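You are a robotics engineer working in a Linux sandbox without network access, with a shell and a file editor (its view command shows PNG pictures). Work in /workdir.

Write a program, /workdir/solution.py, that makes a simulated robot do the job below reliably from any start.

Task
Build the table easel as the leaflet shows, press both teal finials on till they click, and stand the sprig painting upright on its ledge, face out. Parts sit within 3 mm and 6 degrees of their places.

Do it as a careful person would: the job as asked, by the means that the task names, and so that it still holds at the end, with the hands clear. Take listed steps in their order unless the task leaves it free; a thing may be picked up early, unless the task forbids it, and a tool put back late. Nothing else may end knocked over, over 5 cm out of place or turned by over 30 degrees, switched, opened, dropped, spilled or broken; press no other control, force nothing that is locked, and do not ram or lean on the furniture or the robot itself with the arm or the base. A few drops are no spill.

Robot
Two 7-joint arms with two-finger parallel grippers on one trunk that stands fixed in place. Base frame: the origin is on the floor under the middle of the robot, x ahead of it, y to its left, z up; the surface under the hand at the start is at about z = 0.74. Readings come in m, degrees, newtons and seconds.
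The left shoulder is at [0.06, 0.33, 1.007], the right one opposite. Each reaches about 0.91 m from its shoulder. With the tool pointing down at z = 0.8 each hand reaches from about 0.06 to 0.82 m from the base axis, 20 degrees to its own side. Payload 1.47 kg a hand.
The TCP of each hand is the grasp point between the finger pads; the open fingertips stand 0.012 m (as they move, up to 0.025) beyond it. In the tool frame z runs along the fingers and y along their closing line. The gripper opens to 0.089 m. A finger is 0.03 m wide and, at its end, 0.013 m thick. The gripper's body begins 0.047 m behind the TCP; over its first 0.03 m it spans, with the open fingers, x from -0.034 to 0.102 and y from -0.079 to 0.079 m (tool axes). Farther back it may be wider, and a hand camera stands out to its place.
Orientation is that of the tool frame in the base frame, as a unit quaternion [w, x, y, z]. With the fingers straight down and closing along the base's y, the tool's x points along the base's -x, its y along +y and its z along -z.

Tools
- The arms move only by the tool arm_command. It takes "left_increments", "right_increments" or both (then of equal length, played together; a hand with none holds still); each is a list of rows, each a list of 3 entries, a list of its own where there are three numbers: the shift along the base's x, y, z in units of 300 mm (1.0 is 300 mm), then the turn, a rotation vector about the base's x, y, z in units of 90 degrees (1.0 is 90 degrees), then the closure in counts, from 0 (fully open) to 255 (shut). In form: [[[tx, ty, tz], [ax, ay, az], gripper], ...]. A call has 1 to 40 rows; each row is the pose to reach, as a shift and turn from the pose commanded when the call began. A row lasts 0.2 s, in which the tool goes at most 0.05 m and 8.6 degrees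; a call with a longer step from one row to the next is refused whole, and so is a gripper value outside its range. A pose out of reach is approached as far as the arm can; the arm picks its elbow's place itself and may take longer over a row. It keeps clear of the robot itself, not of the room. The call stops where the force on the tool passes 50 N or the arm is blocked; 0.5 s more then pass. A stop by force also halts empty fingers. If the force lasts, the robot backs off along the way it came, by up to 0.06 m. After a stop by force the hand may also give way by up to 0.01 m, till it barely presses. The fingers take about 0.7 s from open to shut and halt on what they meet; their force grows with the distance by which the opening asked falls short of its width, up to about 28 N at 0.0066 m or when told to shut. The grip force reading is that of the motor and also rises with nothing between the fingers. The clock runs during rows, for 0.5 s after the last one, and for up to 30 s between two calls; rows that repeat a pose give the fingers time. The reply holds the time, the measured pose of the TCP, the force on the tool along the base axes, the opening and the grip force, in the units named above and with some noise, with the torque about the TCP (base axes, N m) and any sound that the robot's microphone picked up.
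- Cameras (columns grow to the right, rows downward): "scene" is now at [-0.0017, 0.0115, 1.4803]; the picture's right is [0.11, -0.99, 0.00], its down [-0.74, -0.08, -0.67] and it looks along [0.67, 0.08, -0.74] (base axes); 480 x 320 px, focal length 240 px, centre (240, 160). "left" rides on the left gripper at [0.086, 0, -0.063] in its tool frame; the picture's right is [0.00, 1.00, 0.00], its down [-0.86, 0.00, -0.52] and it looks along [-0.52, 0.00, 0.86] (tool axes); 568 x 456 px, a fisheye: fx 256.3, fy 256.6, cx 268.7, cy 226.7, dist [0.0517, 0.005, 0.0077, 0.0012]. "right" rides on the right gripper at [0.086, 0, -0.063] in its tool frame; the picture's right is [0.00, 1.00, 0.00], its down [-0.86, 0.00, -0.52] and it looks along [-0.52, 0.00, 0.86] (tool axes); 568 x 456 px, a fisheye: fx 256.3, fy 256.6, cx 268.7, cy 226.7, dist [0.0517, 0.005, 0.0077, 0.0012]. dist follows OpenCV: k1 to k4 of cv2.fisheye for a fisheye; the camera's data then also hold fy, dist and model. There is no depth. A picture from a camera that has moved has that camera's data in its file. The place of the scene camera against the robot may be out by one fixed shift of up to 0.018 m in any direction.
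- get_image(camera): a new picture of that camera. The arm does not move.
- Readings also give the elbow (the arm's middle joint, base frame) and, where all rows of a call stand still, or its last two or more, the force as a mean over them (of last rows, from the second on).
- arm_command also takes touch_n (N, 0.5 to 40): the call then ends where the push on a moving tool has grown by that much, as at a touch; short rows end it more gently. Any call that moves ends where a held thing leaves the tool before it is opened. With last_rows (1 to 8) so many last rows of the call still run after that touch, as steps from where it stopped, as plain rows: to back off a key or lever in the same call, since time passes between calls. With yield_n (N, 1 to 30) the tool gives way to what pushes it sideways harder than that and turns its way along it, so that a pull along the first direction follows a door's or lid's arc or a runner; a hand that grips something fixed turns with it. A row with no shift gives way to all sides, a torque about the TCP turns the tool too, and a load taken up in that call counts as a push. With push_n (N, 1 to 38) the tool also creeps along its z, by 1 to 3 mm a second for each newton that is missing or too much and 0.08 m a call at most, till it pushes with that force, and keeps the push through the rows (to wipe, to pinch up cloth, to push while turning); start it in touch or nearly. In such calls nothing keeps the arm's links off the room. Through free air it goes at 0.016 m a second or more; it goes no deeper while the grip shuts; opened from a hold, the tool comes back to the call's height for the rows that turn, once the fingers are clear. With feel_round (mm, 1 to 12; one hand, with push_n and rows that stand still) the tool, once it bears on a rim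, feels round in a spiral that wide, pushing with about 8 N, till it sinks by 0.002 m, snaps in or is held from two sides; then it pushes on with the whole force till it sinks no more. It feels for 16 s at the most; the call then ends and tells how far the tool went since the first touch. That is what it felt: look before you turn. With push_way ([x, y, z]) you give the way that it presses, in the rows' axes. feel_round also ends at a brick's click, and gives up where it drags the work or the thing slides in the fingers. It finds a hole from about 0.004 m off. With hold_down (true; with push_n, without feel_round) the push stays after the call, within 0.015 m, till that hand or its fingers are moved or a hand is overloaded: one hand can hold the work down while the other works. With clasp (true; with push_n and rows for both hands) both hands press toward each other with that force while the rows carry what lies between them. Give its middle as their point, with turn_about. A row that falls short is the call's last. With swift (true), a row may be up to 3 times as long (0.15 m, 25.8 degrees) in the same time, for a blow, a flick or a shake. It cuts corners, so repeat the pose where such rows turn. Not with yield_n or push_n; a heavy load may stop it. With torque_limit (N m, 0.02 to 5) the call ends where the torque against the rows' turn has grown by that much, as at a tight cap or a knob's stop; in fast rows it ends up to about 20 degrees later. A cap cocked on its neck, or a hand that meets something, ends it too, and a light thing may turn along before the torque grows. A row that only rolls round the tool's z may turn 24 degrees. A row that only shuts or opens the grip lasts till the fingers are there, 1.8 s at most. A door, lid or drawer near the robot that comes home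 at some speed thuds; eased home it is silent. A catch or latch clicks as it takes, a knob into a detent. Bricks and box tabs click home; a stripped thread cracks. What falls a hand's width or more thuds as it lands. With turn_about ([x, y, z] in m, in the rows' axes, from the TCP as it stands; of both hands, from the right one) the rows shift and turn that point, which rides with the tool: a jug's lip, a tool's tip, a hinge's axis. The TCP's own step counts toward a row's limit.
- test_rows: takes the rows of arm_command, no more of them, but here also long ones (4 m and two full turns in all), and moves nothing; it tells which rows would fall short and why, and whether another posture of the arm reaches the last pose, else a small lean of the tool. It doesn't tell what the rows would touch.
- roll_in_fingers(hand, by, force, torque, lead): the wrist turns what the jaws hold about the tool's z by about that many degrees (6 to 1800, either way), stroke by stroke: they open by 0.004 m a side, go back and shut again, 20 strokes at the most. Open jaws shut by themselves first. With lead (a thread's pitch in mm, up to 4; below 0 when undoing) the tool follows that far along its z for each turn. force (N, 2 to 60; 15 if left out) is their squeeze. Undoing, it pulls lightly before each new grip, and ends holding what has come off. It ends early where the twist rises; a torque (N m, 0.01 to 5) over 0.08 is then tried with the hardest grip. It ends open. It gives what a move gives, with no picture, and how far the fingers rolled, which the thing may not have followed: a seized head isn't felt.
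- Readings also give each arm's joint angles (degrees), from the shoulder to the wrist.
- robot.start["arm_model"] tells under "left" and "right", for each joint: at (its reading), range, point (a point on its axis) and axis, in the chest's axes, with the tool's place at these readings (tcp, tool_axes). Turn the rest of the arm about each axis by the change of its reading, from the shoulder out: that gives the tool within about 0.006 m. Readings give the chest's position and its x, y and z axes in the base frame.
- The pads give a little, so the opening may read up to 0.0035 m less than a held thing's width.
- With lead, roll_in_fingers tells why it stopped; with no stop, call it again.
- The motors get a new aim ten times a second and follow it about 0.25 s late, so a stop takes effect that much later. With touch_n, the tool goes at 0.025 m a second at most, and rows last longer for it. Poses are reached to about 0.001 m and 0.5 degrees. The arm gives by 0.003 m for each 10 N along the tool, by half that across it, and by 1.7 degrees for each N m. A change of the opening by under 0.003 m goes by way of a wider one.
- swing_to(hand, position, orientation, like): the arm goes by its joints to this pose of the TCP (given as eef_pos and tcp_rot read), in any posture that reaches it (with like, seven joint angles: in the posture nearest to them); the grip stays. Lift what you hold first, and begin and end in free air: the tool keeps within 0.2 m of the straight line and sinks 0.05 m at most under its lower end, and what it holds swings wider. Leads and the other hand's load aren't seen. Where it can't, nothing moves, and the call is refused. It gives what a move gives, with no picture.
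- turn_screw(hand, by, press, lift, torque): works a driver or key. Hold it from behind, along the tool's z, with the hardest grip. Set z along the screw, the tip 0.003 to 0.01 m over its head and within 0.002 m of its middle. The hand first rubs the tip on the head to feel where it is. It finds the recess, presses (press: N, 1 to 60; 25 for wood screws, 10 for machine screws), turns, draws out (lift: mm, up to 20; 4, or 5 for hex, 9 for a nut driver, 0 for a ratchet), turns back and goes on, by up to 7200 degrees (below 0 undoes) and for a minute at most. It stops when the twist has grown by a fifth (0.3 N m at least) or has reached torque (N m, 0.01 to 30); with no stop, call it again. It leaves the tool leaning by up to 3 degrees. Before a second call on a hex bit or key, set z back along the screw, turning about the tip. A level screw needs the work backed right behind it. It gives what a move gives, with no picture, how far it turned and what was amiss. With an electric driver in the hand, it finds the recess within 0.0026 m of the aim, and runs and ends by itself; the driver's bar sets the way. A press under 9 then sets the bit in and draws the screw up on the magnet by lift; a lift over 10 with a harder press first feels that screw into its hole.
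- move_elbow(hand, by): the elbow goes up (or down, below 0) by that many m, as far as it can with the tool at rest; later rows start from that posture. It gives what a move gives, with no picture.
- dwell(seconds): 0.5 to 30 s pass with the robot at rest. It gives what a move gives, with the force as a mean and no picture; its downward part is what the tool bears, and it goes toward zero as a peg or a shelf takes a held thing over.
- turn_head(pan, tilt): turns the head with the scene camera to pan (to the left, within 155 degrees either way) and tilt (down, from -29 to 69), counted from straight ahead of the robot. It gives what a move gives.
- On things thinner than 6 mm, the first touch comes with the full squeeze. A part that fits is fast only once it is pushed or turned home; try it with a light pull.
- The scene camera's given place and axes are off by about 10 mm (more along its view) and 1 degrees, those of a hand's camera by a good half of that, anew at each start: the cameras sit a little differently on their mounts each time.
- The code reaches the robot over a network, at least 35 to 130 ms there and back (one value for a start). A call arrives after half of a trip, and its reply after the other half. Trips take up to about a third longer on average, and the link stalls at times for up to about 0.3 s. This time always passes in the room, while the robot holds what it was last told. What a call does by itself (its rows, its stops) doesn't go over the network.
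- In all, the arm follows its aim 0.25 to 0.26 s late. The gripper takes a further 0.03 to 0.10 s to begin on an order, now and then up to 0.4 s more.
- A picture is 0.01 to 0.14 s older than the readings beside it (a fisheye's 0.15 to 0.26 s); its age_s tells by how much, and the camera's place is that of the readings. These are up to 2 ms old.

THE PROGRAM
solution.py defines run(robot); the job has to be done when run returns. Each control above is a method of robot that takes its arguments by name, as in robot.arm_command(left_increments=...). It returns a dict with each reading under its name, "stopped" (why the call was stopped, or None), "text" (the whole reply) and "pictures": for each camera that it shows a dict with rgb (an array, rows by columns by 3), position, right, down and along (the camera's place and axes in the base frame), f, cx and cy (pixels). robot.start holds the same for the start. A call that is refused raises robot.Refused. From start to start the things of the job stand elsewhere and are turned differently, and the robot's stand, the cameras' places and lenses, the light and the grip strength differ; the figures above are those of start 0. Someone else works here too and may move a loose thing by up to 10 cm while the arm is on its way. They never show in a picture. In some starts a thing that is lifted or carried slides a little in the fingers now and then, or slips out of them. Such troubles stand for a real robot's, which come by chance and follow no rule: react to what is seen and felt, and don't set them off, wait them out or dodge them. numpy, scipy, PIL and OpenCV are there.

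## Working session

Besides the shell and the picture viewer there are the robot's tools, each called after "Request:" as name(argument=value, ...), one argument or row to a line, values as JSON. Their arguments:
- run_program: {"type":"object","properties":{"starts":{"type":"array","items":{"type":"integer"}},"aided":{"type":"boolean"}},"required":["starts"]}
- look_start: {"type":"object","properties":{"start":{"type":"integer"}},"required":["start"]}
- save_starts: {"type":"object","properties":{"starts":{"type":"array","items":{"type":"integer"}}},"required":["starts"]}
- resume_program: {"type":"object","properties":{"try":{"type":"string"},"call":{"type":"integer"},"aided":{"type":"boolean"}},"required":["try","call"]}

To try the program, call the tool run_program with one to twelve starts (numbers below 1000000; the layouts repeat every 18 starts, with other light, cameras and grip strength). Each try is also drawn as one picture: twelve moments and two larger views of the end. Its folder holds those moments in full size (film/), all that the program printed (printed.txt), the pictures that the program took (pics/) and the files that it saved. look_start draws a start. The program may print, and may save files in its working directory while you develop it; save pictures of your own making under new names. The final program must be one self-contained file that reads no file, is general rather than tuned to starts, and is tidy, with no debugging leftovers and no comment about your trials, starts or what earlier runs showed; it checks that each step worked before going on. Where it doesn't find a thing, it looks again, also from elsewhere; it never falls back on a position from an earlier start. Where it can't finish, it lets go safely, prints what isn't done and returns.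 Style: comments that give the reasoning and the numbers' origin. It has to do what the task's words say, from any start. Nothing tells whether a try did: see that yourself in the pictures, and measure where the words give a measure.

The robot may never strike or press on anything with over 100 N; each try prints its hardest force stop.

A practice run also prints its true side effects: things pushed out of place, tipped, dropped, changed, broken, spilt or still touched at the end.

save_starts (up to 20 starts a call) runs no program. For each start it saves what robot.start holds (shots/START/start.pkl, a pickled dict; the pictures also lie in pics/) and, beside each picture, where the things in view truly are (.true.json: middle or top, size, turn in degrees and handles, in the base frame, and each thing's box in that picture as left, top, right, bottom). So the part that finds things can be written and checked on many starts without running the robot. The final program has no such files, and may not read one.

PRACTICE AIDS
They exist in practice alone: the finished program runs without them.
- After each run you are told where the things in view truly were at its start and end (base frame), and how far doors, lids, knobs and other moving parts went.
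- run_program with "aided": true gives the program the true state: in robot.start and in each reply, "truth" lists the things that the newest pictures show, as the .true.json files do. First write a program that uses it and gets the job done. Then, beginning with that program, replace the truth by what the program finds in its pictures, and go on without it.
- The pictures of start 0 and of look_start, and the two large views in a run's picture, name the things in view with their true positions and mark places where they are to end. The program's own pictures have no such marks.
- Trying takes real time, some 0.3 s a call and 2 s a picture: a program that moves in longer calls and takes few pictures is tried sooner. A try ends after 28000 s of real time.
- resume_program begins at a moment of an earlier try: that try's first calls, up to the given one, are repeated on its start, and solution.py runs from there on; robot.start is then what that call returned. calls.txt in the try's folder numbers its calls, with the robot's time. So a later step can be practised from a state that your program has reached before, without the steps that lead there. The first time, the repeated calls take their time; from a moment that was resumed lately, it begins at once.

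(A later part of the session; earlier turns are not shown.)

```bash
cd /workdir; cat src/a_geom.py src/b_view.py
```

```text
"""Build the table easel of the leaflet and stand the painting on it.

The hand cameras first calibrate their own mounts and map the table. Each part is then found by
fitting its edges to pictures, picked, measured again in the fingers, aligned with its slot or pegs
and lowered by touch. After every move the program looks at what is really there and does the first
step of the leaflet that is still open, so a part that was moved, slid or fell is simply taken anew.

Lengths are in metres and angles in degrees unless a name or comment says otherwise. A pose is a
4 x 4 matrix. The sizes of the kit and of the gripper were measured in calibrated hand pictures.
"""
import copy
import functools
import itertools

import cv2
import numpy as np
from scipy.optimize import least_squares
from scipy.spatial import ConvexHull
from scipy.spatial.transform import Rotation

MM = 0.001
X, Y, Z = np.eye(3)


class Trouble(Exception):
    """A step did not go as planned; the job looks again and retries."""


# ---------------------------------------------------------------- poses

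def pose(rotation=np.eye(3), position=(0, 0, 0)):
    T = np.eye(4)
    T[:3, :3], T[:3, 3] = rotation, position
    return T


def shift(*offset):
    return pose(position=np.ravel(offset))


def turn(axis, degrees):
    return pose(Rotation.from_rotvec(np.asarray(axis) * degrees, degrees=True).as_matrix())


def inverse(T):
    return pose(T[:3, :3].T, -T[:3, :3].T @ T[:3, 3])


def apply(T, points):
    return np.asarray(points) @ T[:3, :3].T + T[:3, 3]


def unit(v):
    return v / (np.linalg.norm(v, axis=-1, keepdims=True) + 1e-12)


def rotation_between(A, B):
    """Rotation vector (degrees, base axes) that turns pose A into pose B."""
    return Rotation.from_matrix(B[:3, :3] @ A[:3, :3].T).as_rotvec(degrees=True)


def angle_between(A, B):
    return np.linalg.norm(rotation_between(A, B))


def distance(A, B):
    return np.linalg.norm(A[:3, 3] - B[:3, 3])


def heading(T):
    return np.degrees(np.arctan2(T[1, 0], T[0, 0]))


def tilt(T):
    """Angle between a pose's z axis and the vertical."""
    return np.degrees(np.arccos(np.clip(T[2, 2], -1, 1)))


def level(position, yaw):
    return shift(position) @ turn(Z, yaw)


def between(A, B, step, degrees):
    """Poses from A (left out) to B, none farther than step and degrees from the one before."""
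    offset, rotation = B[:3, 3] - A[:3, 3], rotation_between(A, B)
    count = int(np.ceil(max(np.linalg.norm(offset) / step, np.linalg.norm(rotation) / degrees, 1e-9)))
    return [pose(turn(rotation, s)[:3, :3] @ A[:3, :3], A[:3, 3] + s * offset)
            for s in np.arange(1, count + 1) / count]


def along(poses, step, degrees):
    return [T for A, B in zip(poses, poses[1:]) for T in between(A, B, step, degrees)]


# ---------------------------------------------------------------- shapes

class Solid:
    """A convex body: its corners and its face planes (outward normal, offset)."""

    def __init__(self, corners, planes=None):
        self.corners = np.asarray(corners, float)
        if planes is None:
            planes = np.unique(ConvexHull(self.corners).equations.round(7), axis=0)
        self.planes = planes
        self.low, self.high = self.corners.min(0), self.corners.max(0)

    def moved(self, T):
        normals = self.planes[:, :3] @ T[:3, :3].T
        return Solid(apply(T, self.corners), np.c_[normals, self.planes[:, 3] - normals @ T[:3, 3]])

    def gap(self, points):
        """How far points are outside (a lower bound near corners); below 0 inside."""
        return (points @ self.planes[:, :3].T + self.planes[:, 3]).max(-1)

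    def hides(self, points, eye, grow):
        """Which lines of sight from the points to the eye pass through the body, grown by grow."""
        start = points @ self.planes[:, :3].T + self.planes[:, 3] - grow
        fall = start - (self.planes[:, :3] @ eye + self.planes[:, 3] - grow)
        crossing = start / np.where(np.abs(fall) < 1e-9, 1e-9, fall)
        enter = np.where(fall > -1e-9, crossing, 0).max(1)
        leave = np.where(fall > -1e-9, 1, crossing).min(1)
        return np.maximum(enter, 0) < np.minimum(leave, 1)

    def skin(self, spacing):
        """Points all over the surface, about spacing apart."""
        points = []
        for a, b, c in self.corners[ConvexHull(self.corners).simplices]:
            n = int(max(np.linalg.norm([a - b, b - c, c - a], axis=1)) / spacing) + 1
            i, j = np.tril_indices(n + 1)
            points.append(a + np.outer(i / n, b - a) + np.outer(j / n, c - b))
        points = np.vstack([self.corners] + points)
        keep = np.unique(np.round(points / spacing), axis=0, return_index=True)[1]
        return np.vstack([self.corners, points[keep]])


def box(xs, ys, zs):
    """A block between the given limits, in mm."""
    return Solid(np.array(list(itertools.product(xs, ys, zs))) * MM)


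def prism(profile, ys):
    """A convex profile of (x, z) points drawn out along y, in mm."""
    return Solid(np.array([(x, y, z) for x, z in profile for y in ys]) * MM)


def ring(x, y, z, radius, count=16):
    angles = np.arange(count) * 2 * np.pi / count
    return np.c_[x + radius * np.cos(angles), y + radius * np.sin(angles), np.full(count, z)] * MM


def rectangle(xs, ys, z):
    return np.array([(xs[0], ys[0], z), (xs[1], ys[0], z), (xs[1], ys[1], z), (xs[0], ys[1], z)]) * MM


def loop(corners):
    return list(zip(corners, np.roll(corners, -1, axis=0)))


def prism_edges(profile, half):
    faces = [np.array([(x, y, z) for x, z in profile]) * MM for y in (-half, half)]
    return loop(faces[0]) + loop(faces[1]) + list(zip(*faces))


class Shape:
    """A rigid part: convex solids, its sharp edges, and round pieces whose outline depends on the view."""

    def __init__(self, name, solids, edges, rounds=()):
        self.name, self.rounds = name, [Solid(np.vstack(rings)) for rings in rounds]
        self.solids = solids + self.rounds
        self.corners = np.vstack([s.corners for s in self.solids])
        self.middle = (self.corners.min(0) + self.corners.max(0)) / 2
        samples = []
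        for a, b in edges:
            length = np.linalg.norm(b - a) / MM
            count = max(1, round(length / 3), min(7, round(length / 1.7)))   # short edges get more than their share
            samples += [(a + (b - a) * (i + 0.5) / count, unit(b - a)) for i in range(count)]
        self.points, self.tangents = np.reshape(samples, (-1, 2, 3)).transpose(1, 0, 2)

    def skin(self):
        return np.vstack([s.skin(6 * MM) for s in self.solids])

    def at(self, T):
        return [s.moved(T) for s in self.solids]

    def joined(self, members):
        """This part and others, given with their poses in its frame, as one rigid thing."""
        whole = copy.copy(self)
        for shape, T in members:
            whole.solids, whole.rounds = whole.solids + shape.at(T), whole.rounds + [s.moved(T) for s in shape.rounds]
            whole.corners = np.vstack([whole.corners, apply(T, shape.corners)])
            whole.points = np.vstack([whole.points, apply(T, shape.points)])
            whole.tangents = np.vstack([whole.tangents, shape.tangents @ T[:3, :3].T])
        return whole

    def outline(self, eye):
        """Points and tangents of the edges that an eye (in the part's frame) can see."""
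        points, tangents = [self.points], [self.tangents]
        for piece in self.rounds:
            sight = unit(piece.corners.mean(0) - eye)
            across = np.linalg.svd(sight[None])[2][1:]
            rays = piece.corners - eye
            flat = (rays @ across.T) / (rays @ sight)[:, None]
            for a, b in loop(piece.corners[ConvexHull(flat).vertices]):
                count = max(1, round(np.linalg.norm(b - a) / (2.5 * MM)))
                points.append(a + np.outer((np.arange(count) + 0.5) / count, b - a))
                tangents.append(np.tile(unit(b - a), (count, 1)))
        points, tangents = np.vstack(points), np.vstack(tangents)
        seen = ~np.any([s.hides(points, eye, -0.15 * MM) for s in self.solids], axis=0)
        return points[seen], tangents[seen]


# The kit, in mm. Each part's frame is level when the part is in its place, with x away from the
# viewer of the finished easel and the origin on the face that it rests on (the base: its top).
SPAN = 42                  # slots, pegs and holes are this far to either side of the middle
TOE_PEG = (-28.5, 0, 22)   # foot of a side's short peg, on which the ledge sits
TOP_PEG = (24, 0, 150)     # foot of its long peg, which passes through the rail into a finial
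RAIL_THICK = 12
LEDGE_FLOOR, LEDGE_LIP = 12, -10    # top of the ledge's floor; inner face of its lip


def make_kit():
    def holes(z):
        return loop(ring(0, SPAN, z, 4.6)) + loop(ring(0, -SPAN, z, 4.6))

    def block(xs, half, zs):
        return prism_edges([(xs[0], zs[0]), (xs[1], zs[0]), (xs[1], zs[1]), (xs[0], zs[1])], half)

    def peg(foot, height):
        x, y, z = foot
        return [ring(x, y, z, 4), ring(x, y, z + height - 1.3, 4), ring(x, y, z + height, 2.7)]

    slots = [e for y in (-SPAN, SPAN) for e in loop(rectangle((-24.6, 24.6), (y - 6.6, y + 6.6), 0))]
    base = Shape("base", [box((-60, 60), (-80, 80), (-18, 0))], block((-60, 60), 80, (-18, 0)) + slots)

    plate = [(45.5, 22), (36, 150), (12, 150), (-18, 35), (-18, 22)]
    profile = plate + [(-45.5, 22), (-45.5, 0), (-24, 0), (-24, -12), (24, -12), (24, 0), (45.5, 0)]
    side = Shape("side", [prism(plate, (-6, 6)), box((-45.5, 45.5), (-6, 6), (0, 22)),
                          box((-24, 24), (-6, 6), (-12, 0))],
                 prism_edges(profile, 6), [peg(TOE_PEG, 9.5), peg(TOP_PEG, 20)])

    profile = [(-17, 0), (10, 0), (10, LEDGE_FLOOR), (LEDGE_LIP, LEDGE_FLOOR), (LEDGE_LIP, 21), (-17, 21)]
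    ledge = Shape("ledge", [box((-17, 10), (-75, 75), (0, LEDGE_FLOOR)), box((-17, LEDGE_LIP), (-75, 75), (0, 21))],
                  prism_edges(profile, 75) + holes(0) + holes(LEDGE_FLOOR))

    rail = Shape("rail", [box((-12, 12), (-66, 66), (0, RAIL_THICK))],
                 block((-12, 12), 66, (0, RAIL_THICK)) + holes(0) + holes(RAIL_THICK))

    rings = [ring(0, 0, z, r, 24) for z, r in ((0, 9), (8, 9), (13.5, 11.5), (17.5, 11.5), (23, 7))]
    finial = Shape("finial", [], [], [rings[:2], rings[1:4], rings[3:]])

    painting = Shape("painting", [box((-6, 6), (-51, 51), (0, 102))], block((-6, 6), 51, (0, 102)))

    # The board: origin in the middle of its top. Its blocks hold the sides and the painting upright,
    # and the leaflet leans backwards behind it.
    solids, edges = [], loop(rectangle((-160, 160), (-390, 390), 0))
    for y in (-190, 190):
        solids.append(box((-110, -10), (y - 20, y + 20), (0, 16)))
        edges += loop(rectangle((-110, -10), (y - 20, y + 20), 16))
    solids += [box(xs, (-315, -245), (0, 22)) for xs in ((58, 68), (82, 92))]
    solids.append(prism([(172, -6), (263, 262), (370, -6)], (-212, 212)))
    return base, side, ledge, rail, finial, painting, Shape("board", solids, edges)


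BASE, SIDE, LEDGE, RAIL, FINIAL, PAINTING, BOARD = make_kit()
BOARD_SLAB = box((-160, 160), (-390, 390), (-40, 0))
TABLE_SLAB = box((-1000, 1000), (-1500, 1500), (-300, -6))
SIDE_BLOCKS = [shift(-60 * MM, y * MM, 16 * MM) for y in (190, -190)]   # a side in its block, on the board
PAINTING_BLOCK = shift(75 * MM, -280 * MM, 4 * MM)


# ---------------------------------------------------------------- the gripper's shape

FULL_OPENING = 0.0888


def tip_reach(opening):
    """How far the fingertips stand beyond the TCP: they swing on links (measured by touching the board)."""
    return np.interp(opening, [0, 0.012, 0.027, 0.04, 0.06, FULL_OPENING],
                     [0.0245, 0.0252, 0.0252, 0.0239, 0.0211, 0.0125])


@functools.lru_cache(maxsize=None)
def hand_shape(opening_mm):
    """The gripper in the tool frame; the first two solids are the pads."""
    tip, gap = tip_reach(opening_mm * MM) / MM, opening_mm / 2

    def finger(sign, outline):
        return Solid(np.array([(x, sign * (gap + out), tip - back) for out, back in outline for x in (-15, 15)]) * MM)

    def section(z, thick, wide, corner):
        return [(sx * x, sy * y, z) for sx in (-1, 1) for sy in (-1, 1)
                for x, y in ((thick, wide - corner), (thick - corner, wide))]

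    solids = [finger(sign, [(0, 0), (13, 0), (13, 37), (0, 37)]) for sign in (-1, 1)]
    solids += [finger(sign, [(0, 35), (13, 35), (32, 53), (32, 66), (0, 72)]) for sign in (-1, 1)]
    solids += [Solid(np.array(section(-45, 28, 54, 6) + section(-100, 33, 52, 12)
                              + section(-155, 38, 43, 20)) * MM),
               Solid(np.vstack([ring(0, 0, -150, 40), ring(0, 0, -200, 42)])),   # flange
               box((-10, 10), (-56, 56), (-174, -152)),                          # its plug
               box((-9, 9), (-82, 82), (-88, -43)),                              # outer links
               box((-61, -30), (-18, 18), (-122, -80)),                          # box on the back
               box((64, 114), (-18, 18), (-104, -54)),                           # camera
               prism([(30, -132), (30, -112), (85, -80), (85, -100)], (-9, 9))]  # its stalk
    return Shape("hand", solids, [])


def hand_at(opening):
    return hand_shape(round(opening / MM))


def clearance(points, solids, enough=0.03):
    """The least gap between points and solids, or enough where it is more."""
    low, high, least = points.min(0) - enough, points.max(0) + enough, enough
    for solid in solids:
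        if (solid.low < high).all() and (solid.high > low).all():
            near = points[((points > solid.low - enough) & (points < solid.high + enough)).all(1)]
            if len(near):
                least = min(least, solid.gap(near).min())
    return least


# ---------------------------------------------------------------- pictures

class View:
    """A picture with its camera; a hand's picture also knows where the gripper hides the room."""

    def __init__(self, picture, tool=None, opening=FULL_OPENING, mount=None):
        self.rgb = np.asarray(picture["rgb"], np.float32)
        self.focal = np.array([picture["f"], picture.get("fy", picture["f"])])
        self.centre, self.dist = np.array([picture["cx"], picture["cy"]]), picture.get("dist")
        axes = np.transpose([picture["right"], picture["down"], picture["along"]])
        self.pose = pose(Rotation.from_matrix(axes).as_matrix(), picture["position"])
        self.tool, self.opening, self.widened = tool, opening, {}
        if mount is not None:
            self.remount(mount)

    def remount(self, mount):
        """Place the camera by the tool's reading and its mount: that is truer than its stated place."""
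        self.pose = self.tool @ mount

    @property
    def eye(self):
        return self.pose[:3, 3]

    def bend(self, angle):
        """The fisheye's image radius (in focal lengths) for an angle off its axis, as cv2.fisheye has it."""
        return angle * np.polyval([*self.dist[::-1], 1], angle * angle)

    def project(self, points):
        local = (points - self.eye) @ self.pose[:3, :3]
        if self.dist is None:
            return local[..., :2] / np.maximum(local[..., 2:], 1e-3) * self.focal + self.centre
        radius = np.hypot(local[..., 0], local[..., 1]) + 1e-12
        scale = self.bend(np.arctan2(radius, local[..., 2])) / radius
        return local[..., :2] * scale[..., None] * self.focal + self.centre

    def rays(self, pixels):
        flat = (pixels - self.centre) / self.focal
        depth = np.ones(flat.shape[:-1])
        if self.dist is not None:
            radius, angles = np.linalg.norm(flat, axis=-1) + 1e-9, np.linspace(0, 1.55, 400)
            depth = radius / np.tan(np.interp(radius, self.bend(angles), angles))
        return unit(np.concatenate([flat, depth[..., None]], -1)) @ self.pose[:3, :3].T

    def sample(self, image, pixels, method=cv2.INTER_LINEAR):
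        """Values of an image at rows of pixels; 0 outside it."""
        pixels = np.asarray(pixels, np.float32)
        return cv2.remap(image, pixels[..., 0], pixels[..., 1], method)

    def open_view(self):
        """1 where the picture shows the room: inside the lens's circle (63 degrees) and beside the gripper."""
        mask = np.zeros(self.rgb.shape[:2], np.uint8)
        mask[3:-3, 3:-3] = 1
        if self.tool is not None:
            lens = np.zeros_like(mask)
            cv2.circle(lens, tuple(self.centre.astype(int).tolist()), int(self.bend(1.1) * self.focal[0]), 1, -1)
            mask &= lens
            for solid in hand_at(self.opening).solids[:5] + hand_at(self.opening).solids[7:8]:
                for a, b, c in solid.corners[ConvexHull(solid.corners).simplices]:
                    rim = np.vstack([np.linspace(a, b, 6), np.linspace(b, c, 6), np.linspace(c, a, 6)])
                    cv2.fillPoly(mask, [self.project(apply(self.tool, rim)).round().astype(np.int32)], 0)
            mask = cv2.erode(mask, np.ones((5, 5), np.uint8))
        return mask

    def sees(self, points, solids=(), grow=1.0 * MM):
        """Which points are in the open part of the picture and not behind one of the solids."""
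        if not len(points):
            return np.zeros(0, bool)
        seen = self.sample(self.open_view, self.project(points)[None], cv2.INTER_NEAREST)[0] > 0
        for solid in solids:
            seen[seen] = ~solid.hides(points[seen], self.eye, grow)
        return seen

    def smooth(self):
        return cv2.GaussianBlur(self.rgb, (0, 0), 0.6)

    def edges(self):
        return edge_maps(self.smooth)

    def edges_near(self, reach):
        """The edge maps, widened so that an edge still counts from about reach pixels away."""
        reach = int(np.clip(round(reach), 0, 9))
        if reach not in self.widened:
            self.widened[reach] = widen(self.edges, reach)
        return self.widened[reach]


BINS = 12          # directions that an edge map tells apart
FAINT = 0.022      # slope (share of the local brightness a pixel) that counts half; wood grain stays under it


def firmness(slope):
    return slope ** 2 / (slope ** 2 + FAINT ** 2)


def edge_maps(image):
    """For each direction of the normal, how firmly (0 to 255) each pixel lies on such an edge."""
    light = cv2.GaussianBlur(image.mean(2), (0, 0), 3) + 25
    gx, gy = (cv2.Sobel(image, -1, dx, 1 - dx, scale=1 / 8) for dx in (1, 0))
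    cosine, sine = (gx * gx - gy * gy).mean(2), 2 * (gx * gy).mean(2)
    power = np.hypot(cosine, sine) + 1e-9
    crest = np.minimum(1.5 * power / cv2.dilate(power, None), 1)   # thins a strong edge to its middle
    firm = 255 * firmness(np.sqrt(power) / light) * crest
    return np.array([firm * np.maximum((cosine * float(np.cos(a)) + sine * float(np.sin(a))) / power, 0) ** 4
                     for a in np.arange(BINS) * 2 * np.pi / BINS], np.uint8)


def widen(maps, reach):
    if not reach:
        return maps
    disc = cv2.getStructuringElement(cv2.MORPH_ELLIPSE, (2 * ((reach + 1) // 2) + 1,) * 2)
    return np.array([cv2.GaussianBlur(cv2.dilate(m, disc), (0, 0), 0.6 * reach) for m in maps])


def direction_bin(dx, dy):
    """The edge map that belongs to an edge which runs along (dx, dy)."""
    return np.rint(np.arctan2(dx, -dy) * BINS / np.pi).astype(int) % BINS
```

```bash
cd /workdir; cat src/c_arm.py
```

```text
# ---------------------------------------------------------------- arms

FINGERS_DOWN = pose(np.diag([1.0, -1.0, -1.0]))   # camera on the far side: the wrist's last joint is mid-range


class Chain:
    """An arm's kinematics from the model in robot.start; angles in radians."""

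    def __init__(self, model, chest):
        self.zero = np.radians(model["at"])
        self.low, self.high = np.radians(model["range"]).T
        self.points, self.axes = apply(chest, model["point"]), unit(np.array(model["axis"])) @ chest[:3, :3].T
        self.tool = chest @ pose(Rotation.from_matrix(np.transpose(model["tool_axes"])).as_matrix(), model["tcp"])
        self.skews = [np.cross(np.eye(3), axis) for axis in self.axes]
        self.shoulder = self.points[0]
        # Places to work at keep this far from the joints' ends, for the robot picks its elbow a little
        # differently and a straightened arm gets stuck. Ways between them may use up a third of that.
        self.margins = np.radians([[10, 10, 10, 42, 10, 10, 24], [10, 10, 10, 10, 10, 10, 24]])

    def forward(self, q):
        """The tool's pose, and a point on and the direction of each joint's axis."""
        R, t, points, axes = np.eye(3), np.zeros(3), np.empty((7, 3)), np.empty((7, 3))
        for i, (angle, skew) in enumerate(zip(q - self.zero, self.skews)):
            points[i], axes[i] = R @ self.points[i] + t, R @ self.axes[i]
            R = R @ (np.eye(3) + np.sin(angle) * skew + (1 - np.cos(angle)) * skew @ skew)
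            t = points[i] - R @ self.points[i]
        return pose(R, t) @ self.tool, points, axes

    def solve(self, T, q, rounds=12, strict=True):
        """Joint angles near q for the pose T, with the elbow kept up; None if there are none."""
        weight, margins = np.array([1, 1, 1, 0.3, 0.3, 0.3]), self.margins * (1 if strict else 0.67)
        for count in range(rounds):
            tool, points, axes = self.forward(q)
            error = np.r_[T[:3, 3] - tool[:3, 3], np.radians(rotation_between(tool, T))] * weight
            if count and np.linalg.norm(error) < 0.001:
                return q
            jacobian = np.vstack([np.cross(axes, tool[:3, 3] - points).T, axes.T]) * weight[:, None]
            back = jacobian.T @ np.linalg.inv(jacobian @ jacobian.T + 1e-4 * np.eye(6))
            change = back @ error
            if count < rounds / 2:
                change -= (np.eye(7) - back @ jacobian)[:, 2] * 0.3 * q[2]
            q = np.clip(q + change * min(1, 0.4 / (np.abs(change).max() + 1e-9)),
                        self.low + margins[0], self.high - margins[1])
        return None

    def roll(self, T):
        """How far the tool is turned from the direction in which the arm reaches out to it."""
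        x, y, _ = T[:3, 3] - self.shoulder
        yaw = np.arctan2(T[1, 0] + T[0, 1], T[0, 0] - T[1, 1])
        return (np.arctan2(y, x) - yaw + np.pi) % (2 * np.pi) - np.pi

    def near(self, T):
        """A quick test that rules out poses far out of reach: the wrist lies some 0.24 m behind the TCP."""
        return np.linalg.norm(apply(T, (0, 0, -0.24)) - self.shoulder) < 0.73

    def natural(self, T, strict=True):
        """The plain elbow-up posture for a pose, or None."""
        x, y, _ = T[:3, 3] - self.shoulder
        mirror = np.sign(self.axes[0, 2])   # the left arm's odd joints count backwards
        guess = np.array([np.arctan2(y, x) * mirror, 0.1, 0, 1.8, 0, 1.3, self.roll(T) * mirror])
        return self.solve(T, guess, 24, strict) if self.near(T) else None

    def within_reach(self, T):
        """The pose, drawn in toward the shoulder as far as need be; None if 0.2 m won't do."""
        inward = unit((self.shoulder - T[:3, 3]) * (1, 1, 0))
        return next((P for P in (shift(inward * d) @ T for d in np.arange(0, 0.21, 0.02))
                     if self.natural(P) is not None), None)

    def halfway(self, A, B):
        """The pose between two, turned the way round that the wrist can go."""
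        T = pose(turn(rotation_between(A, B), 0.5)[:3, :3] @ A[:3, :3], (A[:3, 3] + B[:3, 3]) / 2)
        if abs(self.roll(T) - (self.roll(A) + self.roll(B)) / 2) > np.pi / 2:
            T = T @ turn(Z, 180)
        return T

    def wrist(self, q):
        """Centres of balls of 55 mm radius that cover the wrist and the forearm."""
        _, points, axes = self.forward(q)
        over_flange = points[6] + axes[6] * ((points[5] - points[6]) @ axes[6])
        return np.vstack([np.linspace(over_flange, points[5], 3), np.linspace(points[5], points[3], 6)[1:]])


class Arm:
    """One arm: its readings, the pose it was last told, and its basic moves."""

    def __init__(self, robot, readings, name):
        self.robot, self.readings, self.name = robot, readings, name
        self.sign = 1 if name == "left" else -1
        chest = pose(np.transpose(readings["chest axes"]), readings["chest position"])
        self.chain = Chain(robot.start["arm_model"][name], chest)
        self.aim, self.closure = self.tool, 0
        self.mount = None   # the camera's pose in the tool frame, once calibrated
        self.heard = ""
        self.rest = level((0.33, 0.52 * self.sign, 1.1), 30 * self.sign) @ FINGERS_DOWN

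    def reading(self, key):
        return np.array(self.readings[f"{self.name}_{key}"], float)

    @property
    def tool(self):
        return pose(Rotation.from_quat(np.roll(self.reading("tcp_rot"), -1)).as_matrix(), self.reading("eef_pos"))

    @property
    def opening(self):
        return float(self.reading("width"))

    @property
    def joints(self):
        return np.radians(self.reading("joint angles"))

    def note(self, reply):
        self.readings.update(reply)
        self.heard += " ".join(line for line in reply["text"].splitlines() if line.startswith("heard"))
        return reply

    def play(self, poses, **options):
        """Go through poses, one a row. Returns why the arm stopped early, or None."""
        for first in range(0, len(poses), 40):
            part = poses[first:first + 40]
            rows = [[((T[:3, 3] - self.aim[:3, 3]) / 0.3).tolist(), (rotation_between(self.aim, T) / 90).tolist(),
                     self.closure] for T in part]
            reply = self.note(self.robot.arm_command(**{self.name + "_increments": rows}, **options))
            why = reply["stopped"] or ("out of reach" if "out of reach" in reply["text"] else None)
            if not why:
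                self.aim = part[-1]
                continue
            self.aim = self.tool
            if "row's line" in reply["text"]:   # after a touch the aim stays on the way, beside the tool
                way = along([part[0]] + part, 0.2 * MM, 0.5)
                self.aim = min(way, key=lambda T: distance(T, self.aim))
            return why
        return None

    def move(self, *poses, step=0.04, **options):
        """Go straight from pose to pose; the last row is repeated so that the arm is at rest afterwards."""
        rows = along([self.aim, *poses], step, min(7.5, step * 250))
        return self.play(rows + rows[-1:], **options)

    def travel(self, *poses, step=0.04):
        why = self.move(*poses, step=step)
        if why:
            raise Trouble(f"the {self.name} arm stopped: {why}")

    def feel(self, target, force, step=2 * MM):
        """Creep to a pose; True if something was touched on the way."""
        why = self.move(target, step=step, touch_n=force)
        if why and "as much as was asked" not in why:
            raise Trouble(f"the {self.name} arm stopped: {why}")
        return bool(why)

    def settle(self, target, within=0.4 * MM, point=(0, 0, 0)):
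        """Bring a point of the tool closely to its place: the joints stick by about 1 mm, the readings show it."""
        for _ in range(6):
            error = apply(target, point) - apply(self.tool, point)
            twist = rotation_between(self.tool, target)
            if np.linalg.norm(error * (1, 1, 0.4)) < within and np.linalg.norm(twist) < 0.35:
                return
            aim = pose(turn(twist, 0.7 * (np.linalg.norm(twist) > 0.25))[:3, :3] @ self.aim[:3, :3])
            aim[:3, 3] = apply(self.aim, point) + 0.7 * error - apply(aim, point)
            self.travel(aim, step=0.01)

    def grip(self, opening):
        self.closure = int(np.clip(round(255 * (1 - opening / FULL_OPENING)), 0, 255))
        self.play([self.aim] * 3)

    def swing(self, T):
        """Take the plain posture at a pose in free air."""
        q = self.chain.natural(T)
        self.note(self.robot.swing_to(hand=self.name, position=T[:3, 3].tolist(), like=np.degrees(q).tolist(),
                                      orientation=np.roll(Rotation.from_matrix(T[:3, :3]).as_quat(), 1).tolist()))
        self.aim = T if distance(T, self.tool) < 0.003 else self.tool

    def look(self):
        self.robot.dwell(seconds=0.5)   # a picture is a quarter second old: the arm must have been at rest by then
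        picture = self.note(self.robot.get_image(camera=self.name))["pictures"][self.name]
        return View(picture, self.tool, self.opening, self.mount)
```

```bash
cd /workdir; cat src/d_see.py
```

```text
# ---------------------------------------------------------------- calibration

def ground_grid(low, high, step):
    """Points (rows along y, columns along x) of a level patch, at z = 0."""
    xs, ys = np.meshgrid(np.arange(low[0], high[0], step), np.arange(low[1], high[1], step))
    return np.stack([xs, ys, 0 * xs], -1)


def match_patches(views, grid, reach):
    """Pairs of views and the points of a level grid at which both show the same bit of texture."""
    half, flats, masks, pairs = 10, [], [], []
    for view in views:
        pixels = view.project(grid)
        flat = np.log(np.maximum(view.sample(view.rgb.mean(2), pixels, cv2.INTER_CUBIC), 0) + 12)
        mask = view.sample(view.open_view, pixels, cv2.INTER_NEAREST)
        mask[np.linalg.norm(grid - view.eye, axis=2) > 0.45] = 0   # too coarse from farther away
        flats.append(cv2.GaussianBlur(flat, (0, 0), 0.9) - cv2.GaussianBlur(flat, (0, 0), 5))
        masks.append(cv2.erode(mask, np.ones((2 * half + 5,) * 2, np.uint8)))
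    wide = half + reach
    for i, flat in enumerate(flats):
        corners = cv2.goodFeaturesToTrack(flat, 250, 0.002, 14, mask=masks[i], blockSize=9)
        for (x, y), j in itertools.product([] if corners is None else corners[:, 0].astype(int), range(len(views))):
            if j == i or not masks[j][y, x] or min(x, y, flat.shape[1] - 1 - x, flat.shape[0] - 1 - y) < wide:
                continue
            likeness = cv2.matchTemplate(flats[j][y - wide:y + wide + 1, x - wide:x + wide + 1],
                                         flat[y - half:y + half + 1, x - half:x + half + 1], cv2.TM_CCOEFF_NORMED)
            _, best, _, (a, b) = cv2.minMaxLoc(likeness)
            if best < 0.8 or min(a, b) == 0 or max(a, b) == 2 * reach:
                continue
            n = likeness[b - 1:b + 2, a - 1:a + 2].astype(float)
            cross = (n[0, 2] + n[2, 0] - n[0, 0] - n[2, 2]) / 4
            sharpness = np.array([[2 * best - n[1, 0] - n[1, 2], cross], [cross, 2 * best - n[0, 1] - n[2, 1]]])
            if np.linalg.eigvalsh(sharpness)[0] > 0.02:   # a spot, not a line
                peak = np.linalg.solve(sharpness, [n[1, 2] - n[1, 0], n[2, 1] - n[0, 1]]) / 2 + (a - reach, b - reach)
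                pairs.append((i, j, *grid[y, x], *(grid[y, x] + np.r_[peak, 0] * (grid[0, 1, 0] - grid[0, 0, 0]))))
    pairs = np.reshape(pairs, (-1, 8))
    return pairs[:, 0].astype(int), pairs[:, 1].astype(int), pairs[:, 2:5], pairs[:, 5:]


def calibrate(views, height):
    """A hand camera's true mount: the one with which sight lines to the same spots meet best.

    Also returns the share of lines that then meet within 0.5 mm, as a check.
    """
    eyes = np.array([view.eye for view in views])
    grid = ground_grid(eyes.min(0) - 0.2, eyes.max(0) + 0.2, MM) + height * Z
    stated, change = inverse(views[0].tool) @ views[0].pose, np.zeros(6)

    def mount(change):
        return stated @ shift(change[:3]) @ turn(change[3:], np.degrees(1))

    def cameras():
        return np.array([view.pose[:3, :3] for view in views]), np.array([view.eye for view in views])

    def misses(change):
        for view in views:
            view.remount(mount(change))
        axes, eyes = cameras()
        a, b = np.einsum("nij,nj->ni", axes[first], sight_a), np.einsum("nij,nj->ni", axes[second], sight_b)
        across_a, across_b = np.cross(eyes[second] - eyes[first], a), np.cross(eyes[second] - eyes[first], b)
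        miss = (across_a * b).sum(1) / np.sqrt((across_a ** 2 + across_b ** 2).sum(1) + 1e-12)
        return np.r_[miss / MM, change * np.repeat([25, 20], 3)]   # a weak pull toward the stated mount

    for reach, scales in ((24, (1.5, 0.5)), (5, (0.2,)), (4, (0.2,))):
        first, second, spot_a, spot_b = match_patches(views, grid, reach)
        axes, eyes = cameras()
        sight_a = np.einsum("ni,nij->nj", spot_a - eyes[first], axes[first])
        sight_b = np.einsum("ni,nij->nj", spot_b - eyes[second], axes[second])
        for scale in scales:
            change = least_squares(misses, change, loss="cauchy", f_scale=scale, x_scale=MM).x
        met = np.abs(misses(change)[:-6]) < 0.5
    return mount(change), met.sum() / max(len(met), 100)


# ---------------------------------------------------------------- fitting a part to pictures

def moves(steps, frame):
    """Rigid motions from rows of (shift, rotation vector in degrees), given in a frame's axes about its origin."""
    T = np.tile(np.eye(4), (len(steps), 1, 1))
    T[:, :3, :3], T[:, :3, 3] = Rotation.from_rotvec(steps[:, 3:], degrees=True).as_matrix(), steps[:, :3]
    return frame @ T @ inverse(frame)


def visible_edges(shape, T, views, others):
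    """For the nearest views that show some of a part: the view and the edge points and tangents (part's frame)."""
    found = []
    for view in sorted(views, key=lambda view: distance(view.pose, T)):
        if len(found) == 5 and shape is not BOARD:
            break
        points, tangents = shape.outline(apply(inverse(T), view.eye))
        sight = unit(apply(T, points) - view.eye)
        seen = view.sees(apply(T, points), others) & (np.abs((tangents @ T[:3, :3].T * sight).sum(1)) < 0.95)
        if seen.sum() >= 8:
            found.append((view, points[seen], tangents[seen]))
    return found


def rate(poses, edges, reach):
    """How well each of many poses lays the edges on edges of the pictures (0 to 1), give or take reach."""
    total, count = np.zeros(len(poses)), 0
    thin = max(1, sum(len(points) for _, points, _ in edges) // 160)
    for view, points, tangents in edges:
        places = points[::thin] @ poses[:, :3, :3].transpose(0, 2, 1) + poses[:, None, :3, 3]
        pixels = view.project(places)
        way = view.project(places + MM * tangents[::thin] @ poses[:, :3, :3].transpose(0, 2, 1)) - pixels
        maps = view.edges_near(reach * view.focal[0] / np.linalg.norm(places[0].mean(0) - view.eye))
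        u, v = (np.clip(np.rint(pixels[..., k]).astype(int), 0, maps.shape[2 - k] - 1) for k in (0, 1))
        total += (maps[direction_bin(way[..., 0], way[..., 1]), v, u] * view.open_view[v, u]).sum(1)
        count += u.shape[1]
    return total / (255 * max(count, 1))


def nearest_edges(view, places, tangents, reach):
    """For points of a model edge: their normals in the picture, and the way to and firmness of the edge there."""
    pixels = view.project(places)
    way = unit(view.project(places + MM * tangents) - pixels)
    normals = way[:, ::-1] * (1, -1)
    offsets = np.arange(-2.5 * reach - 1.5, 2.5 * reach + 1.51, 0.5)
    lines = pixels[:, None] + offsets[:, None] * normals[:, None]
    strips = np.array([view.sample(view.smooth, lines + k * way[:, None], cv2.INTER_CUBIC) for k in (-1.2, 0, 1.2)])
    profile = strips.mean(0)
    slope = np.sqrt(((profile[:, 2:] - profile[:, :-2]) ** 2).mean(2))
    lengthwise = np.sqrt(((strips[2] - strips[0]) ** 2).mean(2))[:, 2:-2] / 2.4
    left, middle, right = slope[:, :-2], slope[:, 1:-1], slope[:, 2:]
    firm = firmness(np.maximum(middle - lengthwise, 0) / (profile.mean((1, 2))[:, None] + 25))
    firm *= (middle >= left) & (middle > right)
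    offset = offsets[2:-2] + 0.25 * (right - left) / np.maximum(2 * middle - left - right, 1e-6)
    pick = np.arange(len(places)), (firm * np.sqrt(middle) * np.exp(-0.5 * (offset / reach) ** 2)).argmax(1)
    return normals, np.clip(offset[pick], -3 * reach, 3 * reach), firm[pick]


class Fit:
    """A part's pose, the share of its visible edges that the pictures bear out, and how many points that was."""

    def __init__(self, T, support=0.0, count=0):
        self.pose, self.support, self.count = T, support, count


def refine(shape, T, views, others, guess, spread, frame):
    """Slide the part's edges onto the nearest ones in the pictures, held near the guess by its spread."""
    for reach in (2.0, 2.0, 1.2, 1.2, 0.8, 0.8):
        if reach > 1.5:
            edges = visible_edges(shape, T, views, others)
        if not edges:
            return Fit(T)
        change = inverse(frame) @ T @ inverse(guess) @ frame
        rows, wanted = [np.diag(1 / spread)], [-np.r_[change[:3, 3], rotation_between(np.eye(4), change)] / spread]
        borne = []
        for view, points, tangents in edges:
            places = apply(T, points)
            normals, offset, firm = nearest_edges(view, places, tangents @ T[:3, :3].T, reach)
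            nudged = [apply(M, places) for M in moves(np.diag(np.repeat([0.1 * MM, 0.1], 3)), frame)]
            slopes = ((view.project(np.array(nudged)) - view.project(places)) * normals).sum(2).T
            # Errors of neighbouring points go together, so each counts as if it were 1.2 pixels unsure.
            weight = np.sqrt(firm) / (1 + (offset / reach) ** 2) / 1.2
            rows.append(slopes / np.repeat([0.1 * MM, 0.1], 3) * weight[:, None])
            wanted.append(offset * weight)
            borne.append(firm * np.exp(-0.5 * (offset / 0.8) ** 2))
        T = moves(np.linalg.lstsq(np.vstack(rows), np.concatenate(wanted), rcond=None)[0][None], frame)[0] @ T
    borne = np.concatenate(borne)
    return Fit(T, borne.mean(), len(borne))


def locate(shape, guess, views, others, spread, frame=None):
    """The pose near a guess that fits the pictures best.

    spread is how unsure the guess is: shifts in mm, then turns, in the axes and about the origin of frame
    (left out: the base's axes, the part's middle). A cloud of poses is narrowed down round by round.
    """
    frame = shift(apply(guess, shape.middle)) if frame is None else frame
    spread = np.asarray(spread, float) * np.repeat([MM, 1], 3)
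    edges = visible_edges(shape, guess, views, others)
    if not edges:
        return Fit(guess)
    arm = apply(inverse(frame) @ guess, shape.corners)
    effect = np.r_[1, 1, 1, [np.radians(np.linalg.norm(np.cross(axis, arm), axis=1).mean()) for axis in np.eye(3)]]
    wide = spread * effect > 0.8 * MM
    random, steps, scatter = np.random.default_rng(0), np.zeros((1, 6)), spread * wide
    while (scatter * effect).max() > 0.8 * MM:
        steps = np.vstack([steps, steps[random.integers(len(steps), size=900)] + random.normal(size=(900, 6)) * scatter])
        reach = (scatter * effect).max() * 0.3
        merit = rate(moves(steps, frame) @ guess, edges, reach) - 0.006 * ((steps / spread) ** 2).sum(1)
        kept = []
        for index in np.argsort(-merit)[:150]:   # the best, but not all from one peak
            if all(np.linalg.norm((steps[index] - steps[k]) * effect) > 2 * reach for k in kept) and len(kept) < 8:
                kept.append(index)
        steps, scatter = steps[kept], np.minimum(scatter, 1.3 * reach / effect)
    fits = [refine(shape, T, views, others, guess, spread, frame) for T in moves(steps[:3], frame) @ guess]
    return max(fits, key=lambda fit: fit.support)


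def redness(shape, T, views, others):
    """How much redder than green a part looks (logarithm of the ratio)."""
    values = []
    for view in views:
        points = apply(T, shape.skin)
        points = points[view.sees(points, others + shape.at(T), -0.5 * MM)]
        if len(points):
            colours = view.sample(view.smooth, view.project(points)[None])[0] + 5
            values += np.log(colours[:, 0] / colours[:, 1]).tolist()
    return np.median(values or [0])


# ---------------------------------------------------------------- searching the table

def peaks(scores, count, apart):
    """Rows and columns of the highest values of a map, at least apart cells from each other."""
    scores, found = scores.copy(), []
    for _ in range(count):
        _, _, _, (column, row) = cv2.minMaxLoc(scores)
        found.append((row, column))
        cv2.circle(scores, (column, row), apart, -1.0, -1)
    return found


class Sweep:
    """Pictures redrawn as seen from straight above at chosen heights, to look for parts all over the table."""
    STEP = 3 * MM

    def __init__(self, views, ground):
        self.views, self.ground = views, ground
        self.edges = functools.lru_cache(maxsize=None)(functools.partial(self.layer, self.edge_layers))

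    @staticmethod
    def edge_layers(flat):
        return widen(edge_maps(flat), 1)

    def layer(self, measure, height):
        """A measure of the redrawn pictures, averaged over those that show each spot."""
        total, weights, places = 0, 0.02, self.ground + height * Z
        for view in self.views:
            pixels = view.project(places)
            seen = cv2.erode(view.sample(view.open_view, pixels, cv2.INTER_NEAREST), None)
            steep = unit(view.eye - places)[..., 2]   # slanting views are coarse and often blocked
            weight = (seen * np.maximum(steep, 0) ** 3).astype(np.float32)
            total, weights = total + measure(view.sample(view.smooth, pixels)) * weight, weights + weight
        return total / weights

    def by_edges(self, shape, rest, count):
        """Poses in which a part, resting as in rest, explains most edges; each with its score."""
        points, tangents = shape.outline(apply(inverse(rest), Z))
        points, tangents = apply(rest, points), tangents @ rest[:3, :3].T
        chosen = np.flatnonzero((np.abs(tangents[:, 2]) < 0.3) & (points[:, 2] > 3 * MM))
        rows, columns = self.ground.shape[:2]
        rim = int(np.linalg.norm(points[:, :2], axis=1).max() / self.STEP) + 2
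        heights = np.round(points[chosen, 2] / (4 * MM)) * 4 * MM
        maps = {h: np.pad(self.edges(h), ((0, 0), (rim, rim), (rim, rim))) for h in set(heights)}
        # A long straight edge in the room is no part: the ends and holes must be there as well as the flanks.
        main = max(tangents[chosen], key=lambda way: (np.abs(tangents[chosen] @ way) > 0.97).sum())
        flank = (np.abs(tangents[chosen] @ main) > 0.97).astype(int)
        best, best_yaw = np.zeros((rows, columns), np.float32), np.zeros((rows, columns))
        for yaw in range(0, 360, 4):
            T, totals = turn(Z, yaw), np.zeros((2, rows, columns), np.float32)
            cells = np.rint(apply(T, points[chosen]) / self.STEP).astype(int) + rim
            bins = direction_bin(*apply(T, tangents[chosen]).T[:2])
            for (u, v, _), k, h, group in zip(cells, bins, heights, flank):
                totals[group] += maps[h][k, v:v + rows, u:u + columns]
            score = np.sqrt(totals.prod(0) / max(np.bincount(flank).prod(), 1)) / 255
            best_yaw[score > best] = yaw
            best = np.maximum(best, score)
        return [(best[cell], level(self.ground[cell], best_yaw[cell]) @ rest) for cell in peaks(best, count, 7)]

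    def board(self):
        """The board's rough pose, from the largest blue patch, or None if no patch has the board's size."""
        def blue(flat):
            red, _, blue = cv2.split(flat + 8)
            return (blue - red) / (blue + red)

        patch = cv2.morphologyEx((self.layer(blue, 0) > 0.03).astype(np.uint8), cv2.MORPH_OPEN, np.ones((3, 3)))
        rims = cv2.findContours(patch, cv2.RETR_EXTERNAL, cv2.CHAIN_APPROX_SIMPLE)[0]
        if not rims:
            return None
        middle, size, angle = cv2.minAreaRect(max(rims, key=cv2.contourArea))
        if np.abs(np.sort(size) * self.STEP - (0.32, 0.78)).max() > 0.07:
            return None
        yaw = (angle + 90 * (size[0] > size[1]) + 90) % 180 - 90
        return level(self.ground[0, 0] + np.r_[middle, 0] * self.STEP, yaw)

    def teal_spots(self, count):
        """Where something teal lies: green well over red and, unlike on the blue board, as strong as blue."""
        def teal(flat):
            red, green, blue = cv2.split(flat + 8)
            return np.clip((green - red) / (green + red) - np.maximum(blue - green, 0) / (blue + green), 0, 1)

        scores = cv2.GaussianBlur(self.layer(teal, 15 * MM), (0, 0), 2)
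        return [self.ground[cell] for cell in peaks(scores, count, 8) if scores[cell] > 0.06]
```

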